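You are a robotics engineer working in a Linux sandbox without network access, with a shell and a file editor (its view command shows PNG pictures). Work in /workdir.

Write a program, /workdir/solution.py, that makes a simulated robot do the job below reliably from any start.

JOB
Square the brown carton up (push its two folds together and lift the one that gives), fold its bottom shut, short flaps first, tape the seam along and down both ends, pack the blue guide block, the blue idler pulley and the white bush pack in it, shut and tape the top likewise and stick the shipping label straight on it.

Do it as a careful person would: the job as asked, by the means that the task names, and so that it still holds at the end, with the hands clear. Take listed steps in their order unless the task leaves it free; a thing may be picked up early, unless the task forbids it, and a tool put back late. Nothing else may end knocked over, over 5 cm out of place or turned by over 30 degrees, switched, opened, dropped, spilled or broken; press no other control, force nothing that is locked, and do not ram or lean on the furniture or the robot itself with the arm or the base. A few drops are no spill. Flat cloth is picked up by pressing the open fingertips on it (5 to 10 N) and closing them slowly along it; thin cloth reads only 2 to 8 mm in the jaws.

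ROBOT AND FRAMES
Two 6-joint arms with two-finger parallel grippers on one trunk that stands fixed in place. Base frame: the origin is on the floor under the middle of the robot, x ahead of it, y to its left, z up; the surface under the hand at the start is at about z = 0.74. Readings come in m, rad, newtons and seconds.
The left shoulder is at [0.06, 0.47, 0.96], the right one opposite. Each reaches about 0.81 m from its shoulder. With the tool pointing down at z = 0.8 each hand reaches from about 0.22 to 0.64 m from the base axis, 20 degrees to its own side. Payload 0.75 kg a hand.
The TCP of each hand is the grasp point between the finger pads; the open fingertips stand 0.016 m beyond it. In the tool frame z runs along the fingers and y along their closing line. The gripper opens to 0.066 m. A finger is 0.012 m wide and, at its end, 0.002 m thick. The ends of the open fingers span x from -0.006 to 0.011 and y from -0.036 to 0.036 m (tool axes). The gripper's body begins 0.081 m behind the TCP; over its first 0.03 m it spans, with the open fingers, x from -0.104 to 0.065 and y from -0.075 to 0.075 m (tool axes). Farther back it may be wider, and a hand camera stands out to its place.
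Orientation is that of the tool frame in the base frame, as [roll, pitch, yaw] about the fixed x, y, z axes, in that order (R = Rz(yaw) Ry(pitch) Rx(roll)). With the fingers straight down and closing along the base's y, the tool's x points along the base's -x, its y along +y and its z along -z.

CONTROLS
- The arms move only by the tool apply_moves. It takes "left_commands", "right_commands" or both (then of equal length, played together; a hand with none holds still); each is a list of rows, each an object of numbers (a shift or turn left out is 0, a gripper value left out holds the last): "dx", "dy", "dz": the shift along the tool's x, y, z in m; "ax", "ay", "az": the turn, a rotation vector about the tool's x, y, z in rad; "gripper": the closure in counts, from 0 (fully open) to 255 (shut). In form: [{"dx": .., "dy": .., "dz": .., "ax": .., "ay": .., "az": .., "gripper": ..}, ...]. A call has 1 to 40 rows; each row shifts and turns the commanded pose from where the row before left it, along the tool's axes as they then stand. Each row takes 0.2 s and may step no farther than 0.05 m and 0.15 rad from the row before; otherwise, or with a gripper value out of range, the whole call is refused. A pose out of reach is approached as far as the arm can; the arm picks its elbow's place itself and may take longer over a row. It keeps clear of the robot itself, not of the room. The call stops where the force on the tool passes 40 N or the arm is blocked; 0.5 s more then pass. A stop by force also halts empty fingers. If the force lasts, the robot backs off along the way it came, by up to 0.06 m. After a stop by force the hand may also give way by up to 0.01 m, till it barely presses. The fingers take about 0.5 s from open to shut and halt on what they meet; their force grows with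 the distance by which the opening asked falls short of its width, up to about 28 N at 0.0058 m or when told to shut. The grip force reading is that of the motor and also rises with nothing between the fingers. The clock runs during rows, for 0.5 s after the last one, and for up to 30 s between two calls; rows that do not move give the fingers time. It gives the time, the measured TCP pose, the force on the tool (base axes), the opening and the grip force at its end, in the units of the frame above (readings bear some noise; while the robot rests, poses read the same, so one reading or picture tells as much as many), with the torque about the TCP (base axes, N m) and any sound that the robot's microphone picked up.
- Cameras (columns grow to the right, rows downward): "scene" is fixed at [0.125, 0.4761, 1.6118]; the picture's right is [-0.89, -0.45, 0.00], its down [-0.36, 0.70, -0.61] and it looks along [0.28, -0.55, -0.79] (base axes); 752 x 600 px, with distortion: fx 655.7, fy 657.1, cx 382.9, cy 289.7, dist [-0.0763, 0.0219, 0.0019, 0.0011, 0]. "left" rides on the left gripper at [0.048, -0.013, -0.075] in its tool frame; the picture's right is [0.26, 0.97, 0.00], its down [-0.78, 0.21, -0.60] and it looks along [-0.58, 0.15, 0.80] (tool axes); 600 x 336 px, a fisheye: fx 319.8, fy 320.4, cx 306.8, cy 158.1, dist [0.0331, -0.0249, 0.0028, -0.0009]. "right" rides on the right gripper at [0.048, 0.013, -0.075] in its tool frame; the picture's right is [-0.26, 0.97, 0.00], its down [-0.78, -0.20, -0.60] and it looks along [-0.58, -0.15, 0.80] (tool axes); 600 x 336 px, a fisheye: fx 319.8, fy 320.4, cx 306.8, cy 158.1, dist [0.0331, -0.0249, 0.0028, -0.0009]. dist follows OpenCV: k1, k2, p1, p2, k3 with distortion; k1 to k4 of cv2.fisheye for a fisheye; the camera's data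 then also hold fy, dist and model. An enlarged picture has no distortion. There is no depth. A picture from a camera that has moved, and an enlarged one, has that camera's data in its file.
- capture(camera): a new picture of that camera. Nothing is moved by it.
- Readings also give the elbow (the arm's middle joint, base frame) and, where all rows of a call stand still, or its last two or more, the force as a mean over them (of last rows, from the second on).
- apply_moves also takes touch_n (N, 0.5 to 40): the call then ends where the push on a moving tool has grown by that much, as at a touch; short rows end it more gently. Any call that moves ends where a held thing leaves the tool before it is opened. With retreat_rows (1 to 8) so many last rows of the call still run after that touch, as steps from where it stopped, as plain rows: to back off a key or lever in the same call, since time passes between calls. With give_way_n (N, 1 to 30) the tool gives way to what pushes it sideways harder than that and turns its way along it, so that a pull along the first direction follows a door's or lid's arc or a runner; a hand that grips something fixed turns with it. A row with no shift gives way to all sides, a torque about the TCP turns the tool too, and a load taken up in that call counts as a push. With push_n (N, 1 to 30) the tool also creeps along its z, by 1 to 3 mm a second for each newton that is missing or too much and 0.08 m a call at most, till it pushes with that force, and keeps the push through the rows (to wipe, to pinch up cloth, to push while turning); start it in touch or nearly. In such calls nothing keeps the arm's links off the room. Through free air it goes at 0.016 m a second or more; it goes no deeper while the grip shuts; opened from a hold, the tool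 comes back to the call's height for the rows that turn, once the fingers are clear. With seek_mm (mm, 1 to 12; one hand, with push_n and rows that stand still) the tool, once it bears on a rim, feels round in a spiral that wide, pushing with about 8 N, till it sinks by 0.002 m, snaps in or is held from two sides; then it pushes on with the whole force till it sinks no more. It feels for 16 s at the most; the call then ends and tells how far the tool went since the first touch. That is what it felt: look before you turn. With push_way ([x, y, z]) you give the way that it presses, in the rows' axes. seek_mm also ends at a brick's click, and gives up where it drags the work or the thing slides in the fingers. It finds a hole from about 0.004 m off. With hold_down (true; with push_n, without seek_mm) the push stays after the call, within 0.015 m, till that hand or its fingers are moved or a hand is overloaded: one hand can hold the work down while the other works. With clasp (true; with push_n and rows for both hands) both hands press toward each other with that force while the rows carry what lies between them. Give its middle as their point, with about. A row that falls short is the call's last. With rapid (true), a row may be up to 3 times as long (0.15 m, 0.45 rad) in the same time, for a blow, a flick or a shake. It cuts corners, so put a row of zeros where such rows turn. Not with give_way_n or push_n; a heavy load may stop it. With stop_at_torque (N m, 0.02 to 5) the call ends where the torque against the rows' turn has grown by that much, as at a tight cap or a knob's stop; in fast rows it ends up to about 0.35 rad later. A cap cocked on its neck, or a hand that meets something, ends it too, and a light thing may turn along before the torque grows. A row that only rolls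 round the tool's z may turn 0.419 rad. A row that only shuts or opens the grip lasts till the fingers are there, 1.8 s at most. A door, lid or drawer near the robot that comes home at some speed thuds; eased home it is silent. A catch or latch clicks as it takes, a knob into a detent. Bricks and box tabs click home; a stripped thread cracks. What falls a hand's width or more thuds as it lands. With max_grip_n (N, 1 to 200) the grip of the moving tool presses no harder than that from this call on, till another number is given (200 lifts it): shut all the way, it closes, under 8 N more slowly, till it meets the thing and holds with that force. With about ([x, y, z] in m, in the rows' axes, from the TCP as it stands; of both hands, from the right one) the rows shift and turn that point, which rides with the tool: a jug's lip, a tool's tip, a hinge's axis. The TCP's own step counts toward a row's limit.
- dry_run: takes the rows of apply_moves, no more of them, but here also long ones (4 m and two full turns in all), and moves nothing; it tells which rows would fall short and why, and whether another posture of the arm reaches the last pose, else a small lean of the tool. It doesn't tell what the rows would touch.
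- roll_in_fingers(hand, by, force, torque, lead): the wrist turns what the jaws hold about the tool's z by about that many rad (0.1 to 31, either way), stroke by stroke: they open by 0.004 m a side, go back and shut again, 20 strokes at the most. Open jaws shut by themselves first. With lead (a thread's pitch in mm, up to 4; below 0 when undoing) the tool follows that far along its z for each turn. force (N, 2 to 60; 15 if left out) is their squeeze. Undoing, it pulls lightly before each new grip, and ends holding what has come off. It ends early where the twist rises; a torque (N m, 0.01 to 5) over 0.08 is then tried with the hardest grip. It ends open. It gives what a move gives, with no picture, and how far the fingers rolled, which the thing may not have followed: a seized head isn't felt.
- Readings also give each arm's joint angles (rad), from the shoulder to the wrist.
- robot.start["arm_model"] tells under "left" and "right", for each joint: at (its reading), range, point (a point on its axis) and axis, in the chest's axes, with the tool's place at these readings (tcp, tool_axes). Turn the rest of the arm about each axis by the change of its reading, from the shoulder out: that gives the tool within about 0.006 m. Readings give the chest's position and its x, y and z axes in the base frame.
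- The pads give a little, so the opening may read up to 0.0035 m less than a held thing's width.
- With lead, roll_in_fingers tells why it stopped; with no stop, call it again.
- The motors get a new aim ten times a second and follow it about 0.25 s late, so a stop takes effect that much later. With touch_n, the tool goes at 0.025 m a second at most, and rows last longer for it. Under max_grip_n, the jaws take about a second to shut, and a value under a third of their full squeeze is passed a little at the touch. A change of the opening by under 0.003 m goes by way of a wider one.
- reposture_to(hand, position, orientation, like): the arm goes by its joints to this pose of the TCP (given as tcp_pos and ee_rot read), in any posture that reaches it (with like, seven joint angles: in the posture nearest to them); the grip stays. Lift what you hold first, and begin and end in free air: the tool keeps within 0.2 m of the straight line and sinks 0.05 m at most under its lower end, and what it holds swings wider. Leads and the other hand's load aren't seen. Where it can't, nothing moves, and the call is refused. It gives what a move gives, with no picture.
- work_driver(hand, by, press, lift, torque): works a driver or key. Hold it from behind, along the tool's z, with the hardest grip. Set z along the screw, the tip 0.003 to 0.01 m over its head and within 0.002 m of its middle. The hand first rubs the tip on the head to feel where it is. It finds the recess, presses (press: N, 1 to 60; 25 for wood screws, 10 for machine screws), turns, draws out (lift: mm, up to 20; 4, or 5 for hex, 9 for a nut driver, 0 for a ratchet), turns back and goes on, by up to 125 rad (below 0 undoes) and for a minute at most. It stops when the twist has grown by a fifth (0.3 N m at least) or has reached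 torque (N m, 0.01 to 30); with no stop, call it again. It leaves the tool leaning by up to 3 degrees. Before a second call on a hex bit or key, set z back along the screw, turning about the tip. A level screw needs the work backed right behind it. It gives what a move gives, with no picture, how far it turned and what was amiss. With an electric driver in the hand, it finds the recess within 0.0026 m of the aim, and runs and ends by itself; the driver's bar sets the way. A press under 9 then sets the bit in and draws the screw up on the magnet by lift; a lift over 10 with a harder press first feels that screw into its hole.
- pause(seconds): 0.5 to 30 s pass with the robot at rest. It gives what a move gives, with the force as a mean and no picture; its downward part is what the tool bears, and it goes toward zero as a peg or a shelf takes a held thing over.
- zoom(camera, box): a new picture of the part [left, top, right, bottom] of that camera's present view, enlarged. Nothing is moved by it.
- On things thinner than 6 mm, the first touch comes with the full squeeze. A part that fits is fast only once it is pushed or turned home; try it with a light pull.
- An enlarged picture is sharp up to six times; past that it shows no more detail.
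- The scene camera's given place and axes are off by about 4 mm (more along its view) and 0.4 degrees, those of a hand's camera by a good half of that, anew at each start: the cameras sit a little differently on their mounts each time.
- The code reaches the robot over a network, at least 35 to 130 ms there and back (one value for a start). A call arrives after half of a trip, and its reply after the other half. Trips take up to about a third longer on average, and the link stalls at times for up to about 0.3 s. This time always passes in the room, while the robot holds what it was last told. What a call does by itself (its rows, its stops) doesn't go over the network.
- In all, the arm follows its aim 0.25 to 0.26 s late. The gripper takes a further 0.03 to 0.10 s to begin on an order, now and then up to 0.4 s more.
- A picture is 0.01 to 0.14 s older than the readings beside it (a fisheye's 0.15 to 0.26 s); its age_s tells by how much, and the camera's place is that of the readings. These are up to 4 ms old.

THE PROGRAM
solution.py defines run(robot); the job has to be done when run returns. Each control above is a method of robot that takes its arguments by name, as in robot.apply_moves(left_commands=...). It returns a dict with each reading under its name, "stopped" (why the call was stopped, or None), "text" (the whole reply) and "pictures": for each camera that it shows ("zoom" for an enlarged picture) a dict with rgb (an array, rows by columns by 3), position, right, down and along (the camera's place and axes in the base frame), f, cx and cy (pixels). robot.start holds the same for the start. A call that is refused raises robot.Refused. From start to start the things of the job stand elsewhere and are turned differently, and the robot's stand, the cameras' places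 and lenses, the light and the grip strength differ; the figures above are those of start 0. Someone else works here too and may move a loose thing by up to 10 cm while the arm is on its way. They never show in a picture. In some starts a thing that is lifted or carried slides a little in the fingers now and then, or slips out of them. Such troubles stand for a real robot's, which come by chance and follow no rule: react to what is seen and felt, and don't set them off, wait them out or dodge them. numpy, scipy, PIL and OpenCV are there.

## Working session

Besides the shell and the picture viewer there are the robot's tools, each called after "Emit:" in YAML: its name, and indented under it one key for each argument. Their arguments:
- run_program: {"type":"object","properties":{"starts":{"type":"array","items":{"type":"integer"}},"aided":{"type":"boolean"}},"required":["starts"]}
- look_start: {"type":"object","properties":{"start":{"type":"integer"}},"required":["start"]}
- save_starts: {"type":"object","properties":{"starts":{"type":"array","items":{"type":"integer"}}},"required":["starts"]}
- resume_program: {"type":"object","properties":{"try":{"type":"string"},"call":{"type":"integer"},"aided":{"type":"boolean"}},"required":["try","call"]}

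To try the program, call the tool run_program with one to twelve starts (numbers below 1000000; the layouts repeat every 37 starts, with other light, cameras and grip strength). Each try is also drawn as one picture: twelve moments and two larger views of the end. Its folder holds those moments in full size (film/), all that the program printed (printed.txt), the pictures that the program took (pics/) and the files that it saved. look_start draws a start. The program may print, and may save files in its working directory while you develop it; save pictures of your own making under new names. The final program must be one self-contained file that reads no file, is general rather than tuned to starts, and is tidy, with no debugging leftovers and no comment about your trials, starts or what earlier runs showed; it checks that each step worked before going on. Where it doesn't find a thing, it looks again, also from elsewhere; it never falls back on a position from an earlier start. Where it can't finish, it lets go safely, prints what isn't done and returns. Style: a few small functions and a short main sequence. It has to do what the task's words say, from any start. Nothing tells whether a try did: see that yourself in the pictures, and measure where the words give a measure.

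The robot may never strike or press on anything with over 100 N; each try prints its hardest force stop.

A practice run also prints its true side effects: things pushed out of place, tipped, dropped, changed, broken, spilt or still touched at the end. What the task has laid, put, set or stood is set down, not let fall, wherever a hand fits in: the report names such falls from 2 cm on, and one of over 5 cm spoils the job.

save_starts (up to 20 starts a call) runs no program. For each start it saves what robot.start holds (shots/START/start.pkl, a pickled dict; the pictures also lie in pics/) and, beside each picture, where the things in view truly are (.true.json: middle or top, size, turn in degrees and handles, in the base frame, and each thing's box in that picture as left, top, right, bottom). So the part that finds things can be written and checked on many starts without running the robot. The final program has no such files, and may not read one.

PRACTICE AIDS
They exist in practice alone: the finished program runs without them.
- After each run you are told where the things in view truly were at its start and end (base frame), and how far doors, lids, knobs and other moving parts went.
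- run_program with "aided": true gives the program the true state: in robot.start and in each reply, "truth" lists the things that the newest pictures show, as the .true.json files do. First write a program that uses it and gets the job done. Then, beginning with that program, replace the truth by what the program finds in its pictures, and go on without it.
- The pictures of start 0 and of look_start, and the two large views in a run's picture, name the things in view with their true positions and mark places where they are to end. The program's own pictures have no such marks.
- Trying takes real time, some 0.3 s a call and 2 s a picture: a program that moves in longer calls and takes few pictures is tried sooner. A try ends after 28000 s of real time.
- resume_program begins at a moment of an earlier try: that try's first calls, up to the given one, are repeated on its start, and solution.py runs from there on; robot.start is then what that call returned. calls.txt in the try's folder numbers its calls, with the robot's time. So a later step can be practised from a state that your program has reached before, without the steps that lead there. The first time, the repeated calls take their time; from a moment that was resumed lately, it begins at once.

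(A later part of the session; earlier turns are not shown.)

View /workdir/tmp/a.png

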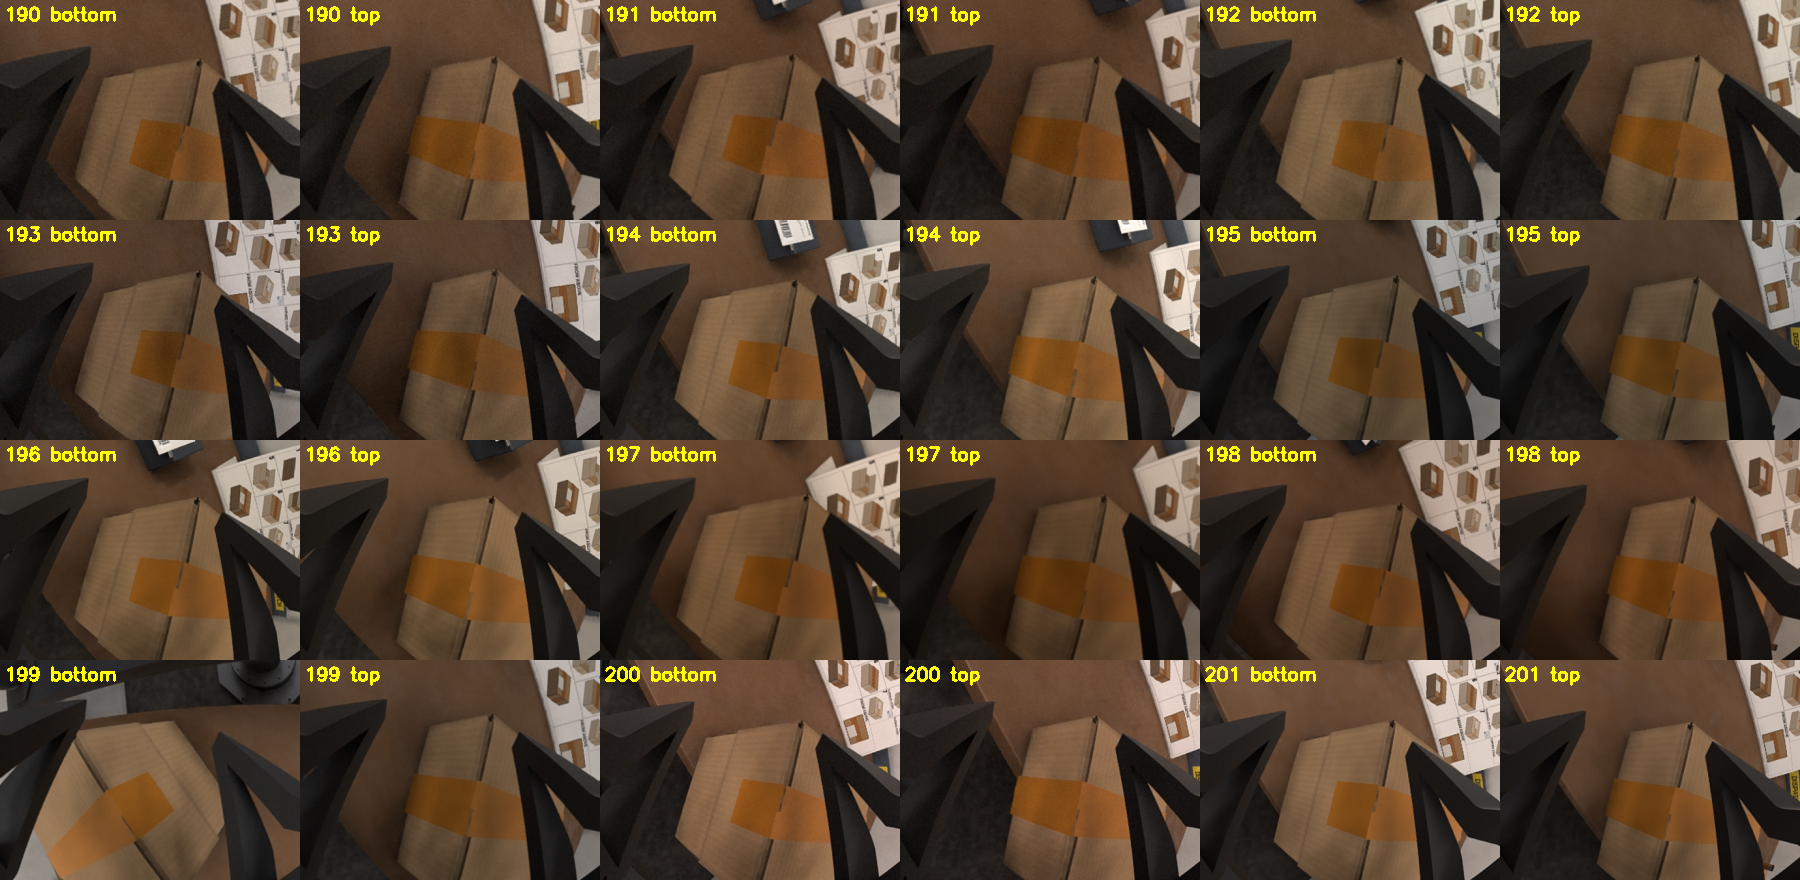

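View /workdir/tmp/b.png

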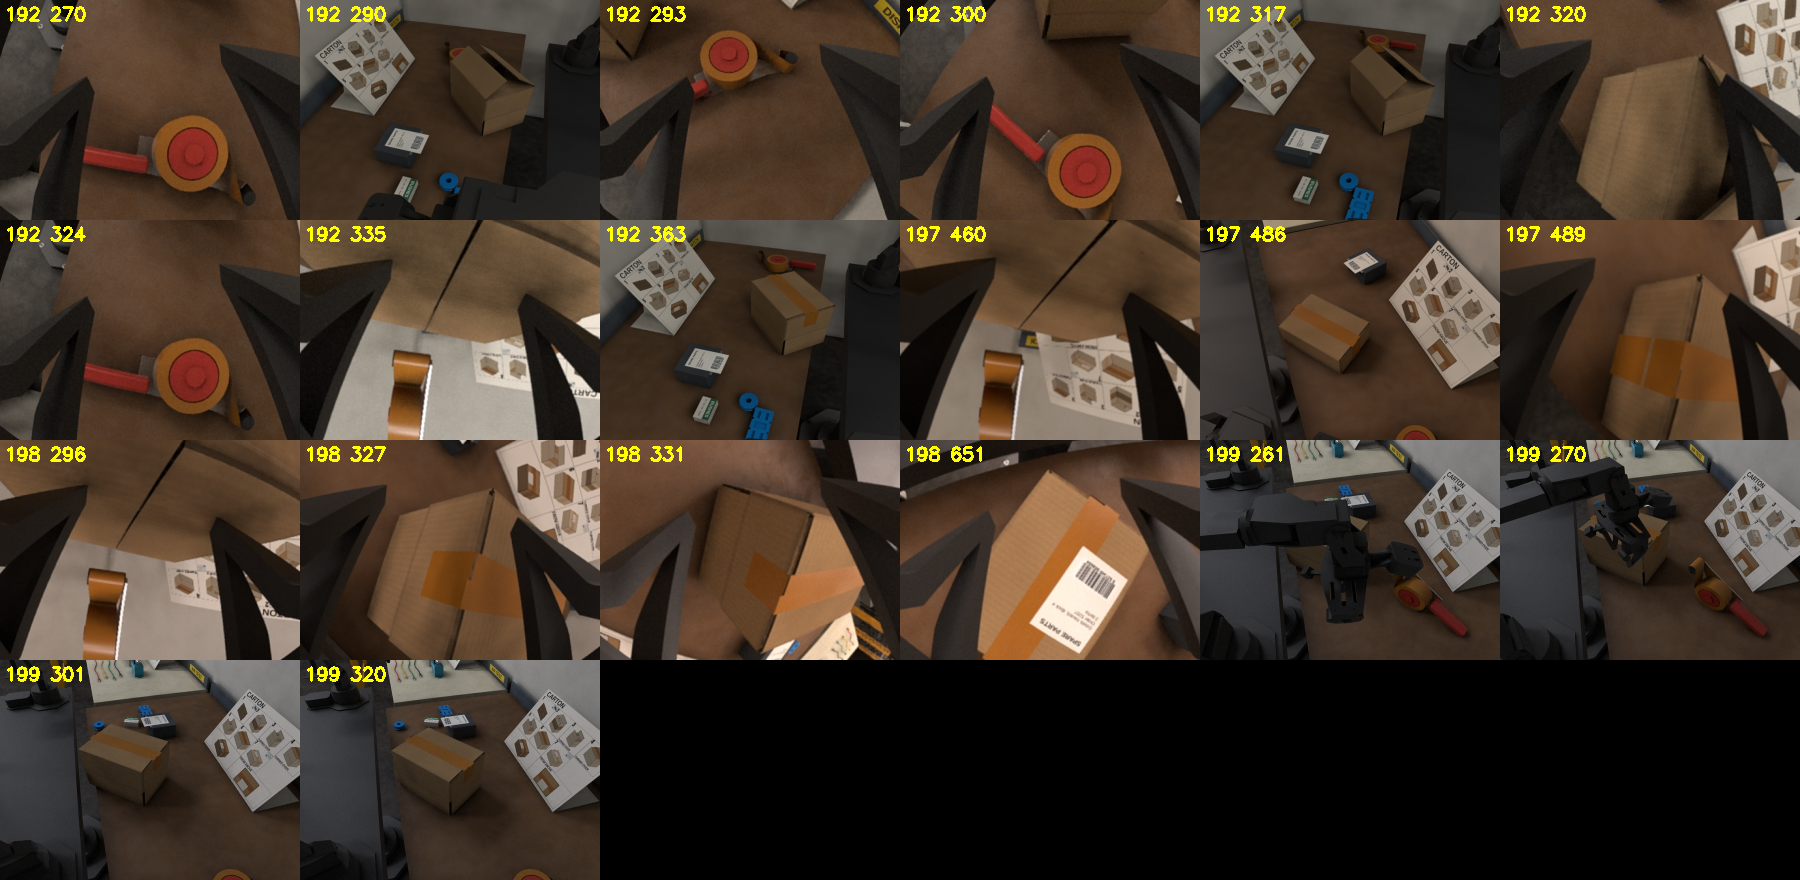

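Emit:
run_program:
  starts: [202,203,204,205,206,207,208,209,210,211,212,213]

```text
start 202: the program ran to its end; ended at 1405 s after 561 calls; force stops 0; side effects: none; picture: runs/142_start202/film.png
truly, at the start (base frame, m): brown carton middle [0.442, -0.159, 0.742], turned -92.0 degrees; blue guide block middle [0.423, 0.096, 0.754], turned 134.0 degrees; brown carton inside top [0.397, -0.158, 0.828], turned -92.0 degrees; blue idler pulley middle [0.29, 0.136, 0.753], turned -84.0 degrees; white bush pack middle [0.458, 0.234, 0.755], turned -33.0 degrees; shipping label middle [0.587, 0.093, 0.815], turned -121.0 degrees; brown carton left bottom flap middle [0.353, -0.122, 0.749], turned to 0.0 degrees (shut 90.0, open 0.0); brown carton front bottom flap middle [0.348, -0.157, 0.742], turned to 0.0 degrees (shut 90.0, open 0.0); brown carton left wall middle [0.443, -0.124, 0.749], turned to 2.0 degrees (shut 90.0, open 0.0); brown carton back bottom flap middle [0.343, -0.326, 0.752], turned to 0.0 degrees (shut 90.0, open 0.0); brown carton back wall middle [0.437, -0.329, 0.752], turned to 178.0 degrees (shut 90.0, open 0.0); brown carton left top flap middle [0.533, -0.127, 0.749], turned to 0.0 degrees (shut 90.0, open 0.0); brown carton front top flap middle [0.536, -0.162, 0.742], turned to 0.0 degrees (shut 90.0, open 0.0); brown carton back top flap middle [0.53, -0.332, 0.752], turned to 0.0 degrees (shut 90.0, open 0.0); label feeder middle [0.609, 0.079, 0.777], turned -121.0 degrees
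truly, at the end (base frame, m): brown carton middle [0.455, -0.108, 0.792], turned -52.0 degrees; shipping label middle [0.422, -0.137, 0.845], turned -142.0 degrees; brown carton right top flap middle [0.436, -0.227, 0.836], turned to 93.7 degrees (shut 90.0, open 0.0); brown carton back top flap middle [0.356, -0.193, 0.843], turned to 90.1 degrees (shut 90.0, open 0.0); red tape gun middle [0.506, -0.544, 0.769], turned 7.0 degrees; brown carton back wall middle [0.322, -0.22, 0.792], turned to 92.1 degrees (shut 90.0, open 0.0); brown carton right wall middle [0.464, -0.26, 0.792], turned to 87.9 degrees (shut 90.0, open 0.0); brown carton front top flap middle [0.421, -0.135, 0.843], turned to 90.3 degrees (shut 90.0, open 0.0); brown carton left top flap middle [0.341, -0.101, 0.837], turned to 92.2 degrees (shut 90.0, open 0.0)
truly, parts that move: brown carton left bottom flap turns from 90 (shut) to 0 (open) degrees: 0 at the start, 0 to 151.2 on the way, 89.7 at the end; brown carton front bottom flap turns from 90 (shut) to 0 (open) degrees: 0 at the start, 0 to 90.3 on the way, 90 at the end; brown carton left wall turns from 90 (shut) to 0 (open) degrees: 2 at the start, 2 to 134.8 on the way, 87.9 at the end; brown carton back bottom flap turns from 90 (shut) to 0 (open) degrees: 0 at the start, 0 to 90.4 on the way, 90 at the end; brown carton back wall turns from 90 (shut) to 0 (open) degrees: 178 at the start, 45.2 to 178 on the way, 92.1 at the end; brown carton left top flap turns from 90 (shut) to 0 (open) degrees: 0 at the start, 0 to 151.2 on the way, 92.2 at the end; brown carton front top flap turns from 90 (shut) to 0 (open) degrees: 0 at the start, 0 to 90.4 on the way, 90.3 at the end; brown carton back top flap turns from 90 (shut) to 0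 (open) degrees: 0 at the start, -1.4 to 90.4 on the way, 90.1 at the end

start 203: the program ran to its end; ended at 1290 s after 516 calls; force stops 0; side effects: none; picture: runs/142_start203/film.png
truly, at the start (base frame, m): brown carton middle [0.432, -0.145, 0.742], turned -83.0 degrees; blue guide block middle [0.393, 0.131, 0.754], turned -91.0 degrees; brown carton inside top [0.388, -0.151, 0.828], turned -83.0 degrees; blue idler pulley middle [0.296, 0.038, 0.753], turned 131.0 degrees; white bush pack middle [0.413, 0.258, 0.755], turned 106.0 degrees; shipping label middle [0.565, 0.106, 0.815], turned -102.0 degrees; brown carton back bottom flap middle [0.359, -0.325, 0.752], turned to 0.0 degrees (shut 90.0, open 0.0); brown carton front bottom flap middle [0.339, -0.156, 0.742], turned to 0.0 degrees (shut 90.0, open 0.0); brown carton back wall middle [0.452, -0.314, 0.752], turned to 178.0 degrees (shut 90.0, open 0.0); brown carton left bottom flap middle [0.339, -0.121, 0.749], turned to 0.0 degrees (shut 90.0, open 0.0); brown carton left wall middle [0.428, -0.111, 0.749], turned to 2.0 degrees (shut 90.0, open 0.0); brown carton back top flap middle [0.545, -0.303, 0.752], turned to 0.0 degrees (shut 90.0, open 0.0); brown carton front top flap middle [0.525, -0.134, 0.742], turned to 0.0 degrees (shut 90.0, open 0.0); brown carton left top flap middle [0.517, -0.1, 0.749], turned to 0.0 degrees (shut 90.0, open 0.0); label feeder middle [0.59, 0.101, 0.777], turned -102.0 degrees; red tape gun middle [0.503, -0.509, 0.769], turned 13.0 degrees
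truly, at the end (base frame, m): brown carton middle [0.457, -0.108, 0.792], turned -51.0 degrees; shipping label middle [0.418, -0.139, 0.845], turned -142.0 degrees; brown carton right top flap middle [0.439, -0.227, 0.836], turned to 94.0 degrees (shut 90.0, open 0.0); brown carton back top flap middle [0.359, -0.194, 0.843], turned to 90.1 degrees (shut 90.0, open 0.0); red tape gun middle [0.502, -0.507, 0.769], turned 13.0 degrees; brown carton back wall middle [0.325, -0.221, 0.792], turned to 92.3 degrees (shut 90.0, open 0.0); brown carton right wall middle [0.467, -0.26, 0.792], turned to 87.7 degrees (shut 90.0, open 0.0); brown carton front top flap middle [0.423, -0.135, 0.843], turned to 90.3 degrees (shut 90.0, open 0.0); brown carton left top flap middle [0.343, -0.102, 0.838], turned to 91.9 degrees (shut 90.0, open 0.0)
truly, parts that move: brown carton back bottom flap turns from 90 (shut) to 0 (open) degrees: 0 at the start, 0 to 90.5 on the way, 90 at the end; brown carton front bottom flap turns from 90 (shut) to 0 (open) degrees: 0 at the start, 0 to 90.3 on the way, 90 at the end; brown carton back wall turns from 90 (shut) to 0 (open) degrees: 178 at the start, 45 to 178 on the way, 92.3 at the end; brown carton left bottom flap turns from 90 (shut) to 0 (open) degrees: 0 at the start, 0 to 149.2 on the way, 89.7 at the end; brown carton left wall turns from 90 (shut) to 0 (open) degrees: 2 at the start, 2 to 135 on the way, 87.7 at the end; brown carton back top flap turns from 90 (shut) to 0 (open) degrees: 0 at the start, -2.4 to 90.4 on the way, 90.1 at the end; brown carton front top flap turns from 90 (shut) to 0 (open) degrees: 0 at the start, -0.6 to 90.3 on the way, 90.3 at the end; brown carton left top flap turns from 90 (shut) to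 0 (open) degrees: 0 at the start, 0 to 150.8 on the way, 91.9 at the end

start 204: the program ran to its end; ended at 689 s after 306 calls; force stops 0; side effects: none; picture: runs/142_start204/film.png
truly, at the start (base frame, m): brown carton middle [0.449, -0.067, 0.742], turned -87.0 degrees; blue guide block middle [0.45, 0.16, 0.754], turned -152.0 degrees; brown carton inside top [0.404, -0.07, 0.828], turned -87.0 degrees; blue idler pulley middle [0.389, 0.301, 0.753], turned 26.0 degrees; white bush pack middle [0.511, 0.335, 0.755], turned -12.0 degrees; shipping label middle [0.591, 0.191, 0.815], turned -96.0 degrees; brown carton left bottom flap middle [0.357, -0.037, 0.749], turned to 0.0 degrees (shut 90.0, open 0.0); brown carton front bottom flap middle [0.355, -0.072, 0.742], turned to 0.0 degrees (shut 90.0, open 0.0); brown carton left wall middle [0.447, -0.032, 0.749], turned to 2.0 degrees (shut 90.0, open 0.0); brown carton back bottom flap middle [0.364, -0.242, 0.752], turned to 0.0 degrees (shut 90.0, open 0.0); brown carton back wall middle [0.457, -0.237, 0.752], turned to 178.0 degrees (shut 90.0, open 0.0); brown carton left top flap middle [0.537, -0.028, 0.749], turned to 0.0 degrees (shut 90.0, open 0.0); brown carton front top flap middle [0.543, -0.063, 0.742], turned to 0.0 degrees (shut 90.0, open 0.0); label feeder middle [0.617, 0.188, 0.777], turned -96.0 degrees; brown carton back top flap middle [0.551, -0.232, 0.752], turned to 0.0 degrees (shut 90.0, open 0.0)
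truly, at the end (base frame, m): brown carton middle [0.293, -0.204, 0.876], turned -47.0 degrees; blue guide block middle [0.318, 0.4, 0.754], turned 180.0 degrees; brown carton inside top [0.357, -0.145, 0.921], turned -47.0 degrees; blue idler pulley middle [0.389, 0.301, 0.753], turned 26.0 degrees; white bush pack middle [0.511, 0.335, 0.755], turned -12.0 degrees; shipping label middle [0.591, 0.191, 0.815], turned -96.0 degrees; brown carton right bottom flap middle [0.414, -0.204, 0.92], turned to 94.7 degrees (shut 90.0, open 0.0); brown carton right wall middle [0.442, -0.237, 0.876], turned to 87.7 degrees (shut 90.0, open 0.0); brown carton front bottom flap middle [0.325, -0.175, 0.927], turned to 90.3 degrees (shut 90.0, open 0.0); red tape gun middle [0.471, -0.62, 0.769], turned -1.0 degrees; brown carton back bottom flap middle [0.393, -0.12, 0.927], turned to 90.4 degrees (shut 90.0, open 0.0); brown carton right top flap middle [0.441, -0.236, 0.787], turned to 1.2 degrees (shut 90.0, open 0.0); brown carton front top flap middle [0.294, -0.203, 0.783], turned to 1.3 degrees (shut 90.0, open 0.0); brown carton left bottom flap middle [0.304, -0.091, 0.922], turned to 91.3 degrees (shut 90.0, open 0.0); brown carton back wall middle [0.425, -0.091, 0.876], turned to 92.3 degrees (shut 90.0, open 0.0)
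truly, parts that move: brown carton left bottom flap turns from 90 (shut) to 0 (open) degrees: 0 at the start, 0 to 150.1 on the way, 91.3 at the end; brown carton front bottom flap turns from 90 (shut) to 0 (open) degrees: 0 at the start, 0 to 90.3 on the way, 90.3 at the end; brown carton left wall turns from 90 (shut) to 0 (open) degrees: 2 at the start, 2 to 134.6 on the way, 87.7 at the end; brown carton back bottom flap turns from 90 (shut) to 0 (open) degrees: 0 at the start, 0 to 90.5 on the way, 90.4 at the end; brown carton back wall turns from 90 (shut) to 0 (open) degrees: 178 at the start, 45.4 to 178 on the way, 92.3 at the end; brown carton left top flap turns from 90 (shut) to 0 (open) degrees: 0 at the start, 0 to 0 on the way, 0 at the end; brown carton front top flap turns from 90 (shut) to 0 (open) degrees: 0 at the start, -0.1 to 4.3 on the way, 1.3 at the end; brown carton back top flap turns from 90 (shut) to 0 (open) degrees: 0 at the start, -1.8 to 1.8 on the way, 0.1 at the end
Could not turn the carton over: the left hand cannot work at [0.327 0.118 0.809].
Could not turn the carton over: the left hand cannot work at [0.327 0.118 0.809].
Not done: turn the carton over, pack the guide block, pack the idler pulley, pack the bush pack, fold the short top flaps, fold the long top flaps, tape the top, stick the label on, put the tape gun back.

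start 205: the program ran to its end; ended at 1203 s after 503 calls; force stops 0; side effects: none; picture: runs/142_start205/film.png
truly, at the start (base frame, m): brown carton middle [0.382, -0.138, 0.742], turned -76.0 degrees; blue guide block middle [0.436, 0.115, 0.754], turned 141.0 degrees; brown carton inside top [0.339, -0.149, 0.828], turned -76.0 degrees; blue idler pulley middle [0.315, 0.044, 0.753], turned -171.0 degrees; white bush pack middle [0.304, 0.262, 0.755], turned -17.0 degrees; shipping label middle [0.61, 0.032, 0.815], turned -91.0 degrees; brown carton left bottom flap middle [0.286, -0.125, 0.749], turned to 0.0 degrees (shut 90.0, open 0.0); brown carton front bottom flap middle [0.291, -0.16, 0.742], turned to 0.0 degrees (shut 90.0, open 0.0); brown carton left wall middle [0.374, -0.104, 0.749], turned to 2.0 degrees (shut 90.0, open 0.0); brown carton left top flap middle [0.461, -0.083, 0.749], turned to 0.0 degrees (shut 90.0, open 0.0); brown carton front top flap middle [0.473, -0.116, 0.742], turned to 0.0 degrees (shut 90.0, open 0.0); brown carton back bottom flap middle [0.331, -0.325, 0.752], turned to 0.0 degrees (shut 90.0, open 0.0); brown carton back wall middle [0.422, -0.303, 0.752], turned to 178.0 degrees (shut 90.0, open 0.0); brown carton back top flap middle [0.513, -0.281, 0.752], turned to 0.0 degrees (shut 90.0, open 0.0); label feeder middle [0.636, 0.032, 0.777], turned -91.0 degrees
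truly, at the end (base frame, m): brown carton middle [0.465, -0.105, 0.792], turned -52.0 degrees; shipping label middle [0.434, -0.131, 0.845], turned -142.0 degrees; red tape gun middle [0.505, -0.499, 0.769], turned 35.0 degrees; brown carton right top flap middle [0.446, -0.222, 0.839], turned to 90.1 degrees (shut 90.0, open 0.0); brown carton back top flap middle [0.364, -0.188, 0.843], turned to 90.0 degrees (shut 90.0, open 0.0); brown carton back wall middle [0.33, -0.214, 0.792], turned to 91.1 degrees (shut 90.0, open 0.0); brown carton right wall middle [0.473, -0.255, 0.792], turned to 88.9 degrees (shut 90.0, open 0.0); brown carton front top flap middle [0.431, -0.131, 0.843], turned to 90.3 degrees (shut 90.0, open 0.0); brown carton left top flap middle [0.35, -0.097, 0.838], turned to 91.6 degrees (shut 90.0, open 0.0)
truly, parts that move: brown carton left bottom flap turns from 90 (shut) to 0 (open) degrees: 0 at the start, 0 to 149.7 on the way, 89.7 at the end; brown carton front bottom flap turns from 90 (shut) to 0 (open) degrees: 0 at the start, 0 to 90.3 on the way, 90 at the end; brown carton left wall turns from 90 (shut) to 0 (open) degrees: 2 at the start, 2 to 135 on the way, 88.9 at the end; brown carton left top flap turns from 90 (shut) to 0 (open) degrees: 0 at the start, 0 to 150.2 on the way, 91.6 at the end; brown carton front top flap turns from 90 (shut) to 0 (open) degrees: 0 at the start, -0.8 to 90.4 on the way, 90.3 at the end; brown carton back bottom flap turns from 90 (shut) to 0 (open) degrees: 0 at the start, 0 to 90.5 on the way, 90 at the end; brown carton back wall turns from 90 (shut) to 0 (open) degrees: 178 at the start, 45 to 178 on the way, 91.1 at the end; brown carton back top flap turns from 90 (shut) to 0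 (open) degrees: 0 at the start, -1 to 90.3 on the way, 90 at the end

start 206: the program ran to its end; ended at 1247 s after 523 calls; force stops 0; side effects: none; picture: runs/142_start206/film.png
truly, at the start (base frame, m): brown carton middle [0.427, -0.213, 0.742], turned -90.0 degrees; blue guide block middle [0.441, -0.026, 0.754], turned -108.0 degrees; brown carton inside top [0.382, -0.213, 0.828], turned -90.0 degrees; blue idler pulley middle [0.354, 0.114, 0.753], turned 34.0 degrees; white bush pack middle [0.472, 0.133, 0.755], turned 81.0 degrees; shipping label middle [0.587, 0.147, 0.815], turned -104.0 degrees; brown carton back wall middle [0.427, -0.383, 0.752], turned to 178.0 degrees (shut 90.0, open 0.0); brown carton back top flap middle [0.52, -0.383, 0.752], turned to 0.0 degrees (shut 90.0, open 0.0); brown carton front top flap middle [0.521, -0.213, 0.742], turned to 0.0 degrees (shut 90.0, open 0.0); brown carton left wall middle [0.427, -0.178, 0.749], turned to 2.0 degrees (shut 90.0, open 0.0); brown carton left top flap middle [0.517, -0.178, 0.749], turned to 0.0 degrees (shut 90.0, open 0.0); brown carton back bottom flap middle [0.333, -0.383, 0.752], turned to 0.0 degrees (shut 90.0, open 0.0); brown carton front bottom flap middle [0.333, -0.213, 0.742], turned to 0.0 degrees (shut 90.0, open 0.0); brown carton right bottom flap middle [0.337, -0.418, 0.745], turned to -0.0 degrees (shut 90.0, open 0.0); brown carton left bottom flap middle [0.337, -0.178, 0.749], turned to 0.0 degrees (shut 90.0, open 0.0); label feeder middle [0.612, 0.14, 0.777], turned -104.0 degrees
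truly, at the end (base frame, m): brown carton middle [0.46, -0.106, 0.792], turned -52.0 degrees; shipping label middle [0.426, -0.138, 0.845], turned -143.0 degrees; brown carton right top flap middle [0.441, -0.223, 0.839], turned to 90.0 degrees (shut 90.0, open 0.0); brown carton back top flap middle [0.36, -0.189, 0.843], turned to 90.1 degrees (shut 90.0, open 0.0); brown carton right wall middle [0.468, -0.257, 0.792], turned to 88.8 degrees (shut 90.0, open 0.0); brown carton back wall middle [0.326, -0.216, 0.792], turned to 91.2 degrees (shut 90.0, open 0.0); brown carton front top flap middle [0.426, -0.132, 0.843], turned to 90.3 degrees (shut 90.0, open 0.0); red tape gun middle [0.595, -0.612, 0.769], turned 9.0 degrees; brown carton left top flap middle [0.345, -0.098, 0.838], turned to 91.8 degrees (shut 90.0, open 0.0)
truly, parts that move: brown carton back wall turns from 90 (shut) to 0 (open) degrees: 178 at the start, 45 to 178 on the way, 91.2 at the end; brown carton back top flap turns from 90 (shut) to 0 (open) degrees: 0 at the start, -1.3 to 90.3 on the way, 90.1 at the end; brown carton front top flap turns from 90 (shut) to 0 (open) degrees: 0 at the start, -0.1 to 90.4 on the way, 90.3 at the end; brown carton left wall turns from 90 (shut) to 0 (open) degrees: 2 at the start, 2 to 135 on the way, 88.8 at the end; brown carton left top flap turns from 90 (shut) to 0 (open) degrees: 0 at the start, 0 to 150.6 on the way, 91.8 at the end; brown carton back bottom flap turns from 90 (shut) to 0 (open) degrees: 0 at the start, 0 to 90.5 on the way, 90 at the end; brown carton front bottom flap turns from 90 (shut) to 0 (open) degrees: 0 at the start, 0 to 90.3 on the way, 90 at the end; brown carton right bottom flap turns from 90 (shut) to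 0 (open) degrees: -0 at the start, -0 to 158.5 on the way, 89.8 at the end

start 207: the program ran to its end; ended at 1321 s after 525 calls; force stops 0; side effects: none; picture: runs/142_start207/film.png
truly, at the start (base frame, m): brown carton middle [0.483, -0.27, 0.742], turned -101.0 degrees; blue guide block middle [0.423, -0.068, 0.754], turned -90.0 degrees; brown carton inside top [0.439, -0.262, 0.828], turned -101.0 degrees; blue idler pulley middle [0.286, -0.126, 0.753], turned -55.0 degrees; white bush pack middle [0.298, 0.075, 0.755], turned -11.0 degrees; shipping label middle [0.504, 0.071, 0.815], turned -92.0 degrees; brown carton back bottom flap middle [0.359, -0.419, 0.752], turned to 0.0 degrees (shut 90.0, open 0.0); brown carton back wall middle [0.451, -0.437, 0.752], turned to 178.0 degrees (shut 90.0, open 0.0); brown carton front bottom flap middle [0.391, -0.252, 0.742], turned to 0.0 degrees (shut 90.0, open 0.0); brown carton left bottom flap middle [0.402, -0.218, 0.749], turned to 0.0 degrees (shut 90.0, open 0.0); brown carton back top flap middle [0.543, -0.455, 0.752], turned to 0.0 degrees (shut 90.0, open 0.0); brown carton left wall middle [0.49, -0.236, 0.749], turned to 2.0 degrees (shut 90.0, open 0.0); brown carton front top flap middle [0.575, -0.288, 0.742], turned to 0.0 degrees (shut 90.0, open 0.0); brown carton left top flap middle [0.578, -0.253, 0.749], turned to 0.0 degrees (shut 90.0, open 0.0); red tape gun middle [0.382, -0.686, 0.769], turned 28.0 degrees; leaflet middle [0.723, -0.323, 0.873], turned -105.0 degrees
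truly, at the end (base frame, m): brown carton middle [0.464, -0.105, 0.792], turned -52.0 degrees; shipping label middle [0.435, -0.136, 0.845], turned -142.0 degrees; brown carton right top flap middle [0.444, -0.222, 0.835], turned to 94.9 degrees (shut 90.0, open 0.0); brown carton back top flap middle [0.363, -0.187, 0.843], turned to 90.2 degrees (shut 90.0, open 0.0); brown carton right wall middle [0.471, -0.255, 0.792], turned to 88.8 degrees (shut 90.0, open 0.0); red tape gun middle [0.383, -0.692, 0.769], turned 36.0 degrees; brown carton back wall middle [0.329, -0.213, 0.792], turned to 91.2 degrees (shut 90.0, open 0.0); brown carton front top flap middle [0.43, -0.131, 0.843], turned to 90.4 degrees (shut 90.0, open 0.0); brown carton left top flap middle [0.349, -0.096, 0.837], turned to 92.2 degrees (shut 90.0, open 0.0)
truly, parts that move: brown carton back bottom flap turns from 90 (shut) to 0 (open) degrees: 0 at the start, 0 to 90.6 on the way, 90 at the end; brown carton back wall turns from 90 (shut) to 0 (open) degrees: 178 at the start, 45 to 178 on the way, 91.2 at the end; brown carton front bottom flap turns from 90 (shut) to 0 (open) degrees: 0 at the start, 0 to 90.4 on the way, 90 at the end; brown carton left bottom flap turns from 90 (shut) to 0 (open) degrees: 0 at the start, 0 to 149.1 on the way, 89.7 at the end; brown carton back top flap turns from 90 (shut) to 0 (open) degrees: 0 at the start, -1.1 to 90.5 on the way, 90.2 at the end; brown carton left wall turns from 90 (shut) to 0 (open) degrees: 2 at the start, 2 to 135 on the way, 88.8 at the end; brown carton front top flap turns from 90 (shut) to 0 (open) degrees: 0 at the start, -0.3 to 90.4 on the way, 90.4 at the end; brown carton left top flap turns from 90 (shut) to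 0 (open) degrees: 0 at the start, 0 to 149.9 on the way, 92.2 at the end

start 208: the program ran to its end; ended at 1272 s after 512 calls; force stops 0; side effects: none; picture: runs/142_start208/film.png
truly, at the start (base frame, m): brown carton middle [0.42, -0.115, 0.742], turned -90.0 degrees; blue guide block middle [0.313, 0.138, 0.754], turned 2.0 degrees; brown carton inside top [0.375, -0.115, 0.828], turned -90.0 degrees; blue idler pulley middle [0.474, 0.243, 0.753], turned 91.0 degrees; white bush pack middle [0.432, 0.102, 0.755], turned 138.0 degrees; shipping label middle [0.535, 0.12, 0.815], turned -90.0 degrees; label feeder middle [0.561, 0.12, 0.777], turned -90.0 degrees; brown carton left bottom flap middle [0.33, -0.08, 0.749], turned to 0.0 degrees (shut 90.0, open 0.0); brown carton front bottom flap middle [0.326, -0.115, 0.742], turned to 0.0 degrees (shut 90.0, open 0.0); brown carton left wall middle [0.42, -0.08, 0.749], turned to 2.0 degrees (shut 90.0, open 0.0); brown carton back bottom flap middle [0.326, -0.285, 0.752], turned to 0.0 degrees (shut 90.0, open 0.0); brown carton back wall middle [0.42, -0.285, 0.752], turned to 178.0 degrees (shut 90.0, open 0.0); brown carton left top flap middle [0.51, -0.08, 0.749], turned to 0.0 degrees (shut 90.0, open 0.0); brown carton front top flap middle [0.514, -0.115, 0.742], turned to 0.0 degrees (shut 90.0, open 0.0); brown carton right bottom flap middle [0.33, -0.32, 0.745], turned to -0.0 degrees (shut 90.0, open 0.0); brown carton right wall middle [0.42, -0.32, 0.745], turned to 2.0 degrees (shut 90.0, open 0.0)
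truly, at the end (base frame, m): brown carton middle [0.465, -0.105, 0.792], turned -53.0 degrees; shipping label middle [0.43, -0.132, 0.845], turned -144.0 degrees; red tape gun middle [0.434, -0.537, 0.769], turned 10.0 degrees; brown carton right top flap middle [0.444, -0.223, 0.836], turned to 93.6 degrees (shut 90.0, open 0.0); brown carton back top flap middle [0.365, -0.189, 0.843], turned to 90.1 degrees (shut 90.0, open 0.0); brown carton back wall middle [0.33, -0.215, 0.792], turned to 92.1 degrees (shut 90.0, open 0.0); brown carton right wall middle [0.471, -0.257, 0.792], turned to 87.9 degrees (shut 90.0, open 0.0); brown carton front top flap middle [0.431, -0.131, 0.843], turned to 90.3 degrees (shut 90.0, open 0.0); brown carton left top flap middle [0.351, -0.096, 0.838], turned to 91.3 degrees (shut 90.0, open 0.0)
truly, parts that move: brown carton left bottom flap turns from 90 (shut) to 0 (open) degrees: 0 at the start, 0 to 150.3 on the way, 89.8 at the end; brown carton front bottom flap turns from 90 (shut) to 0 (open) degrees: 0 at the start, 0 to 90.3 on the way, 90 at the end; brown carton left wall turns from 90 (shut) to 0 (open) degrees: 2 at the start, 2 to 135 on the way, 87.9 at the end; brown carton back bottom flap turns from 90 (shut) to 0 (open) degrees: 0 at the start, 0 to 90.4 on the way, 90 at the end; brown carton back wall turns from 90 (shut) to 0 (open) degrees: 178 at the start, 45 to 178 on the way, 92.1 at the end; brown carton left top flap turns from 90 (shut) to 0 (open) degrees: 0 at the start, 0 to 149.9 on the way, 91.3 at the end; brown carton front top flap turns from 90 (shut) to 0 (open) degrees: 0 at the start, -0.2 to 90.3 on the way, 90.3 at the end; brown carton right bottom flap turns from 90 (shut) to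 0 (open) degrees: -0 at the start, -0 to 153.4 on the way, 89.7 at the end

start 209: the program ran to its end; ended at 1293 s after 532 calls; force stops 0; side effects: none; picture: runs/142_start209/film.png
truly, at the start (base frame, m): brown carton middle [0.42, -0.065, 0.742], turned -90.0 degrees; blue guide block middle [0.425, 0.102, 0.754], turned -81.0 degrees; brown carton inside top [0.375, -0.065, 0.828], turned -90.0 degrees; blue idler pulley middle [0.292, 0.272, 0.753], turned 116.0 degrees; white bush pack middle [0.423, 0.201, 0.755], turned 147.0 degrees; shipping label middle [0.535, 0.17, 0.815], turned -90.0 degrees; label feeder middle [0.561, 0.17, 0.777], turned -90.0 degrees; brown carton left bottom flap middle [0.33, -0.03, 0.749], turned to 0.0 degrees (shut 90.0, open 0.0); brown carton front bottom flap middle [0.326, -0.065, 0.742], turned to 0.0 degrees (shut 90.0, open 0.0); brown carton left wall middle [0.42, -0.03, 0.749], turned to 2.0 degrees (shut 90.0, open 0.0); brown carton back bottom flap middle [0.326, -0.235, 0.752], turned to 0.0 degrees (shut 90.0, open 0.0); brown carton left top flap middle [0.51, -0.03, 0.749], turned to 0.0 degrees (shut 90.0, open 0.0); brown carton right bottom flap middle [0.33, -0.27, 0.745], turned to -0.0 degrees (shut 90.0, open 0.0); brown carton back wall middle [0.42, -0.235, 0.752], turned to 178.0 degrees (shut 90.0, open 0.0); brown carton front top flap middle [0.514, -0.065, 0.742], turned to 0.0 degrees (shut 90.0, open 0.0); brown carton right wall middle [0.42, -0.27, 0.745], turned to 2.0 degrees (shut 90.0, open 0.0)
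truly, at the end (base frame, m): brown carton middle [0.46, -0.112, 0.792], turned -52.0 degrees; shipping label middle [0.425, -0.142, 0.845], turned -142.0 degrees; red tape gun middle [0.436, -0.48, 0.769], turned 6.0 degrees; brown carton right top flap middle [0.44, -0.231, 0.836], turned to 93.6 degrees (shut 90.0, open 0.0); brown carton back top flap middle [0.36, -0.197, 0.843], turned to 90.1 degrees (shut 90.0, open 0.0); brown carton back wall middle [0.326, -0.224, 0.792], turned to 92.1 degrees (shut 90.0, open 0.0); brown carton right wall middle [0.468, -0.264, 0.792], turned to 87.9 degrees (shut 90.0, open 0.0); brown carton front top flap middle [0.426, -0.139, 0.843], turned to 90.3 degrees (shut 90.0, open 0.0); brown carton left top flap middle [0.346, -0.105, 0.838], turned to 91.7 degrees (shut 90.0, open 0.0)
truly, parts that move: brown carton left bottom flap turns from 90 (shut) to 0 (open) degrees: 0 at the start, 0 to 148.6 on the way, 89.8 at the end; brown carton front bottom flap turns from 90 (shut) to 0 (open) degrees: 0 at the start, 0 to 90.3 on the way, 90 at the end; brown carton left wall turns from 90 (shut) to 0 (open) degrees: 2 at the start, 2 to 135 on the way, 87.9 at the end; brown carton back bottom flap turns from 90 (shut) to 0 (open) degrees: 0 at the start, 0 to 90.5 on the way, 90 at the end; brown carton left top flap turns from 90 (shut) to 0 (open) degrees: 0 at the start, 0 to 150.6 on the way, 91.7 at the end; brown carton right bottom flap turns from 90 (shut) to 0 (open) degrees: -0 at the start, -0 to 158.1 on the way, 89.7 at the end; brown carton back wall turns from 90 (shut) to 0 (open) degrees: 178 at the start, 45 to 178 on the way, 92.1 at the end; brown carton front top flap turns from 90 (shut) to 0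 (open) degrees: 0 at the start, -0.8 to 90.4 on the way, 90.3 at the end

start 210: the program ran to its end; ended at 1228 s after 499 calls; force stops 0; side effects: none; picture: runs/142_start210/film.png
truly, at the start (base frame, m): brown carton middle [0.332, -0.137, 0.742], turned -73.0 degrees; blue guide block middle [0.444, 0.079, 0.754], turned -110.0 degrees; brown carton inside top [0.289, -0.15, 0.828], turned -73.0 degrees; blue idler pulley middle [0.309, 0.186, 0.753], turned 127.0 degrees; white bush pack middle [0.29, 0.067, 0.755], turned 4.0 degrees; shipping label middle [0.597, 0.09, 0.815], turned -57.0 degrees; brown carton back top flap middle [0.47, -0.273, 0.752], turned to 0.0 degrees (shut 90.0, open 0.0); brown carton back wall middle [0.38, -0.3, 0.752], turned to 178.0 degrees (shut 90.0, open 0.0); brown carton back bottom flap middle [0.291, -0.327, 0.752], turned to 0.0 degrees (shut 90.0, open 0.0); brown carton front top flap middle [0.422, -0.11, 0.742], turned to 0.0 degrees (shut 90.0, open 0.0); brown carton left top flap middle [0.408, -0.077, 0.749], turned to 0.0 degrees (shut 90.0, open 0.0); red tape gun middle [0.45, -0.581, 0.769], turned -10.0 degrees; brown carton left wall middle [0.322, -0.103, 0.749], turned to 2.0 degrees (shut 90.0, open 0.0); leaflet middle [0.795, -0.307, 0.873], turned -72.0 degrees; brown carton front bottom flap middle [0.242, -0.164, 0.742], turned to 0.0 degrees (shut 90.0, open 0.0); brown carton left bottom flap middle [0.236, -0.129, 0.749], turned to 0.0 degrees (shut 90.0, open 0.0)
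truly, at the end (base frame, m): brown carton middle [0.457, -0.115, 0.792], turned -52.0 degrees; shipping label middle [0.425, -0.147, 0.845], turned -144.0 degrees; brown carton right top flap middle [0.436, -0.232, 0.839], turned to 90.0 degrees (shut 90.0, open 0.0); red tape gun middle [0.45, -0.576, 0.769], turned -10.0 degrees; brown carton back top flap middle [0.355, -0.197, 0.843], turned to 90.1 degrees (shut 90.0, open 0.0); brown carton back wall middle [0.321, -0.224, 0.792], turned to 91.2 degrees (shut 90.0, open 0.0); brown carton right wall middle [0.463, -0.266, 0.792], turned to 88.8 degrees (shut 90.0, open 0.0); brown carton front top flap middle [0.423, -0.142, 0.843], turned to 90.3 degrees (shut 90.0, open 0.0); brown carton left top flap middle [0.342, -0.107, 0.838], turned to 91.2 degrees (shut 90.0, open 0.0)
truly, parts that move: brown carton back top flap turns from 90 (shut) to 0 (open) degrees: 0 at the start, -1 to 90.3 on the way, 90.1 at the end; brown carton back wall turns from 90 (shut) to 0 (open) degrees: 178 at the start, 45 to 178 on the way, 91.2 at the end; brown carton back bottom flap turns from 90 (shut) to 0 (open) degrees: 0 at the start, 0 to 90.5 on the way, 90 at the end; brown carton front top flap turns from 90 (shut) to 0 (open) degrees: 0 at the start, -0.5 to 90.3 on the way, 90.3 at the end; brown carton left top flap turns from 90 (shut) to 0 (open) degrees: 0 at the start, 0 to 149.7 on the way, 91.2 at the end; brown carton left wall turns from 90 (shut) to 0 (open) degrees: 2 at the start, 2 to 135 on the way, 88.8 at the end; brown carton front bottom flap turns from 90 (shut) to 0 (open) degrees: 0 at the start, 0 to 90.3 on the way, 90 at the end; brown carton left bottom flap turns from 90 (shut) to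 0 (open) degrees: 0 at the start, 0 to 149.7 on the way, 89.7 at the end

start 211: the program ran to its end; ended at 1304 s after 507 calls; force stops 0; side effects: none; picture: runs/142_start211/film.png
truly, at the start (base frame, m): brown carton middle [0.425, -0.132, 0.742], turned -90.0 degrees; blue guide block middle [0.312, 0.103, 0.754], turned 66.0 degrees; brown carton inside top [0.38, -0.132, 0.828], turned -90.0 degrees; blue idler pulley middle [0.301, 0.265, 0.753], turned -43.0 degrees; white bush pack middle [0.437, 0.225, 0.755], turned -148.0 degrees; shipping label middle [0.569, 0.08, 0.815], turned -77.0 degrees; label feeder middle [0.594, 0.086, 0.777], turned -77.0 degrees; brown carton left bottom flap middle [0.335, -0.097, 0.749], turned to 0.0 degrees (shut 90.0, open 0.0); brown carton front bottom flap middle [0.331, -0.132, 0.742], turned to 0.0 degrees (shut 90.0, open 0.0); brown carton left wall middle [0.425, -0.096, 0.749], turned to 2.0 degrees (shut 90.0, open 0.0); brown carton back bottom flap middle [0.331, -0.302, 0.752], turned to 0.0 degrees (shut 90.0, open 0.0); brown carton back wall middle [0.425, -0.301, 0.752], turned to 178.0 degrees (shut 90.0, open 0.0); brown carton left top flap middle [0.515, -0.096, 0.749], turned to 0.0 degrees (shut 90.0, open 0.0); brown carton front top flap middle [0.519, -0.131, 0.742], turned to 0.0 degrees (shut 90.0, open 0.0); brown carton back top flap middle [0.519, -0.301, 0.752], turned to 0.0 degrees (shut 90.0, open 0.0)
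truly, at the end (base frame, m): brown carton middle [0.462, -0.105, 0.792], turned -51.0 degrees; shipping label middle [0.426, -0.139, 0.845], turned -141.0 degrees; brown carton right top flap middle [0.444, -0.224, 0.835], turned to 95.0 degrees (shut 90.0, open 0.0); brown carton back top flap middle [0.364, -0.191, 0.843], turned to 90.1 degrees (shut 90.0, open 0.0); red tape gun middle [0.467, -0.579, 0.769], turned -10.0 degrees; brown carton back wall middle [0.33, -0.218, 0.792], turned to 92.1 degrees (shut 90.0, open 0.0); brown carton right wall middle [0.472, -0.257, 0.792], turned to 87.9 degrees (shut 90.0, open 0.0); brown carton front top flap middle [0.429, -0.132, 0.843], turned to 90.3 degrees (shut 90.0, open 0.0); brown carton left top flap middle [0.348, -0.099, 0.838], turned to 91.4 degrees (shut 90.0, open 0.0)
truly, parts that move: brown carton left bottom flap turns from 90 (shut) to 0 (open) degrees: 0 at the start, 0 to 148.9 on the way, 89.7 at the end; brown carton front bottom flap turns from 90 (shut) to 0 (open) degrees: 0 at the start, 0 to 90.3 on the way, 90 at the end; brown carton left wall turns from 90 (shut) to 0 (open) degrees: 2 at the start, 2 to 135 on the way, 87.9 at the end; brown carton back bottom flap turns from 90 (shut) to 0 (open) degrees: 0 at the start, 0 to 90.5 on the way, 90 at the end; brown carton back wall turns from 90 (shut) to 0 (open) degrees: 178 at the start, 45 to 178 on the way, 92.1 at the end; brown carton left top flap turns from 90 (shut) to 0 (open) degrees: 0 at the start, 0 to 149.9 on the way, 91.4 at the end; brown carton front top flap turns from 90 (shut) to 0 (open) degrees: 0 at the start, -0.5 to 90.3 on the way, 90.3 at the end; brown carton back top flap turns from 90 (shut) to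 0 (open) degrees: 0 at the start, -2.1 to 90.4 on the way, 90.1 at the end

start 212: the program ran to its end; ended at 1203 s after 502 calls; force stops 0; side effects: none; picture: runs/142_start212/film.png
truly, at the start (base frame, m): brown carton middle [0.484, -0.131, 0.742], turned -94.0 degrees; blue guide block middle [0.373, 0.081, 0.754], turned -128.0 degrees; brown carton inside top [0.44, -0.128, 0.828], turned -94.0 degrees; blue idler pulley middle [0.542, 0.209, 0.753], turned -167.0 degrees; white bush pack middle [0.432, 0.253, 0.755], turned 55.0 degrees; shipping label middle [0.543, 0.094, 0.815], turned -111.0 degrees; brown carton left bottom flap middle [0.397, -0.089, 0.749], turned to 0.0 degrees (shut 90.0, open 0.0); brown carton front bottom flap middle [0.391, -0.124, 0.742], turned to 0.0 degrees (shut 90.0, open 0.0); brown carton back bottom flap middle [0.378, -0.293, 0.752], turned to 0.0 degrees (shut 90.0, open 0.0); brown carton left wall middle [0.487, -0.096, 0.749], turned to 2.0 degrees (shut 90.0, open 0.0); brown carton back wall middle [0.471, -0.301, 0.752], turned to 178.0 degrees (shut 90.0, open 0.0)
truly, at the end (base frame, m): brown carton middle [0.456, -0.108, 0.792], turned -52.0 degrees; shipping label middle [0.423, -0.134, 0.845], turned -142.0 degrees; brown carton right top flap middle [0.436, -0.225, 0.839], turned to 90.0 degrees (shut 90.0, open 0.0); brown carton back top flap middle [0.355, -0.191, 0.843], turned to 90.1 degrees (shut 90.0, open 0.0); red tape gun middle [0.492, -0.56, 0.769], turned 0.0 degrees; brown carton right wall middle [0.464, -0.259, 0.792], turned to 88.8 degrees (shut 90.0, open 0.0); brown carton back wall middle [0.321, -0.217, 0.792], turned to 91.2 degrees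 (shut 90.0, open 0.0); brown carton front top flap middle [0.422, -0.134, 0.843], turned to 90.3 degrees (shut 90.0, open 0.0); brown carton left top flap middle [0.341, -0.1, 0.837], turned to 92.2 degrees (shut 90.0, open 0.0)
truly, parts that move: brown carton left bottom flap turns from 90 (shut) to 0 (open) degrees: 0 at the start, 0 to 151.4 on the way, 89.7 at the end; brown carton front bottom flap turns from 90 (shut) to 0 (open) degrees: 0 at the start, 0 to 90.4 on the way, 90 at the end; brown carton back bottom flap turns from 90 (shut) to 0 (open) degrees: 0 at the start, 0 to 90.6 on the way, 90 at the end; brown carton left wall turns from 90 (shut) to 0 (open) degrees: 2 at the start, 2 to 134.1 on the way, 88.8 at the end; brown carton back wall turns from 90 (shut) to 0 (open) degrees: 178 at the start, 45.9 to 178 on the way, 91.2 at the end; brown carton back top flap turns from 90 (shut) to 0 (open) degrees: 0 at the start, -1 to 90.3 on the way, 90.1 at the end; brown carton front top flap turns from 90 (shut) to 0 (open) degrees: 0 at the start, -0.3 to 90.4 on the way, 90.3 at the end; brown carton left top flap turns from 90 (shut) to 0 (open) degrees: 0 at the start, 0 to 151.2 on the way, 92.2 at the end

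start 213: the program ran to its end; ended at 1371 s after 537 calls; force stops 0; side effects: none; picture: runs/142_start213/film.png
truly, at the start (base frame, m): brown carton middle [0.47, -0.065, 0.742], turned -90.0 degrees; blue guide block middle [0.462, 0.149, 0.754], turned -105.0 degrees; brown carton inside top [0.425, -0.065, 0.828], turned -90.0 degrees; blue idler pulley middle [0.32, 0.203, 0.753], turned 163.0 degrees; white bush pack middle [0.494, 0.301, 0.755], turned -134.0 degrees; shipping label middle [0.585, 0.17, 0.815], turned -90.0 degrees; brown carton left bottom flap middle [0.38, -0.03, 0.749], turned to 0.0 degrees (shut 90.0, open 0.0); brown carton front bottom flap middle [0.376, -0.065, 0.742], turned to 0.0 degrees (shut 90.0, open 0.0); brown carton back bottom flap middle [0.376, -0.235, 0.752], turned to 0.0 degrees (shut 90.0, open 0.0); label feeder middle [0.611, 0.17, 0.777], turned -90.0 degrees; brown carton left wall middle [0.47, -0.03, 0.749], turned to 2.0 degrees (shut 90.0, open 0.0); brown carton right bottom flap middle [0.38, -0.27, 0.745], turned to -0.0 degrees (shut 90.0, open 0.0); brown carton back wall middle [0.47, -0.235, 0.752], turned to 178.0 degrees (shut 90.0, open 0.0); brown carton right wall middle [0.47, -0.27, 0.745], turned to 2.0 degrees (shut 90.0, open 0.0); brown carton left top flap middle [0.56, -0.03, 0.749], turned to 0.0 degrees (shut 90.0, open 0.0); brown carton front top flap middle [0.564, -0.065, 0.742], turned to 0.0 degrees (shut 90.0, open 0.0)
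truly, at the end (base frame, m): brown carton middle [0.467, -0.108, 0.792], turned -53.0 degrees; shipping label middle [0.431, -0.133, 0.845], turned -144.0 degrees; red tape gun middle [0.493, -0.482, 0.769], turned 9.0 degrees; brown carton right top flap middle [0.445, -0.225, 0.839], turned to 90.0 degrees (shut 90.0, open 0.0); brown carton back top flap middle [0.365, -0.189, 0.843], turned to 90.1 degrees (shut 90.0, open 0.0); brown carton right wall middle [0.471, -0.259, 0.792], turned to 88.8 degrees (shut 90.0, open 0.0); brown carton back wall middle [0.33, -0.215, 0.792], turned to 91.2 degrees (shut 90.0, open 0.0); brown carton front top flap middle [0.432, -0.134, 0.843], turned to 90.3 degrees (shut 90.0, open 0.0); brown carton left top flap middle [0.352, -0.098, 0.838], turned to 92.2 degrees (shut 90.0, open 0.0)
truly, parts that move: brown carton left bottom flap turns from 90 (shut) to 0 (open) degrees: 0 at the start, 0 to 150.5 on the way, 89.8 at the end; brown carton front bottom flap turns from 90 (shut) to 0 (open) degrees: 0 at the start, 0 to 90.3 on the way, 90 at the end; brown carton back bottom flap turns from 90 (shut) to 0 (open) degrees: 0 at the start, 0 to 90.4 on the way, 90 at the end; brown carton left wall turns from 90 (shut) to 0 (open) degrees: 2 at the start, 2 to 135 on the way, 88.8 at the end; brown carton right bottom flap turns from 90 (shut) to 0 (open) degrees: -0 at the start, -0 to 154.9 on the way, 89.7 at the end; brown carton back wall turns from 90 (shut) to 0 (open) degrees: 178 at the start, 45 to 178 on the way, 91.2 at the end; brown carton right wall turns from 90 (shut) to 0 (open) degrees: 2 at the start, 2 to 135 on the way, 88.8 at the end; brown carton left top flap turns from 90 (shut) to 0 (open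) degrees: 0 at the start, 0 to 151.2 on the way, 92.2 at the end
```

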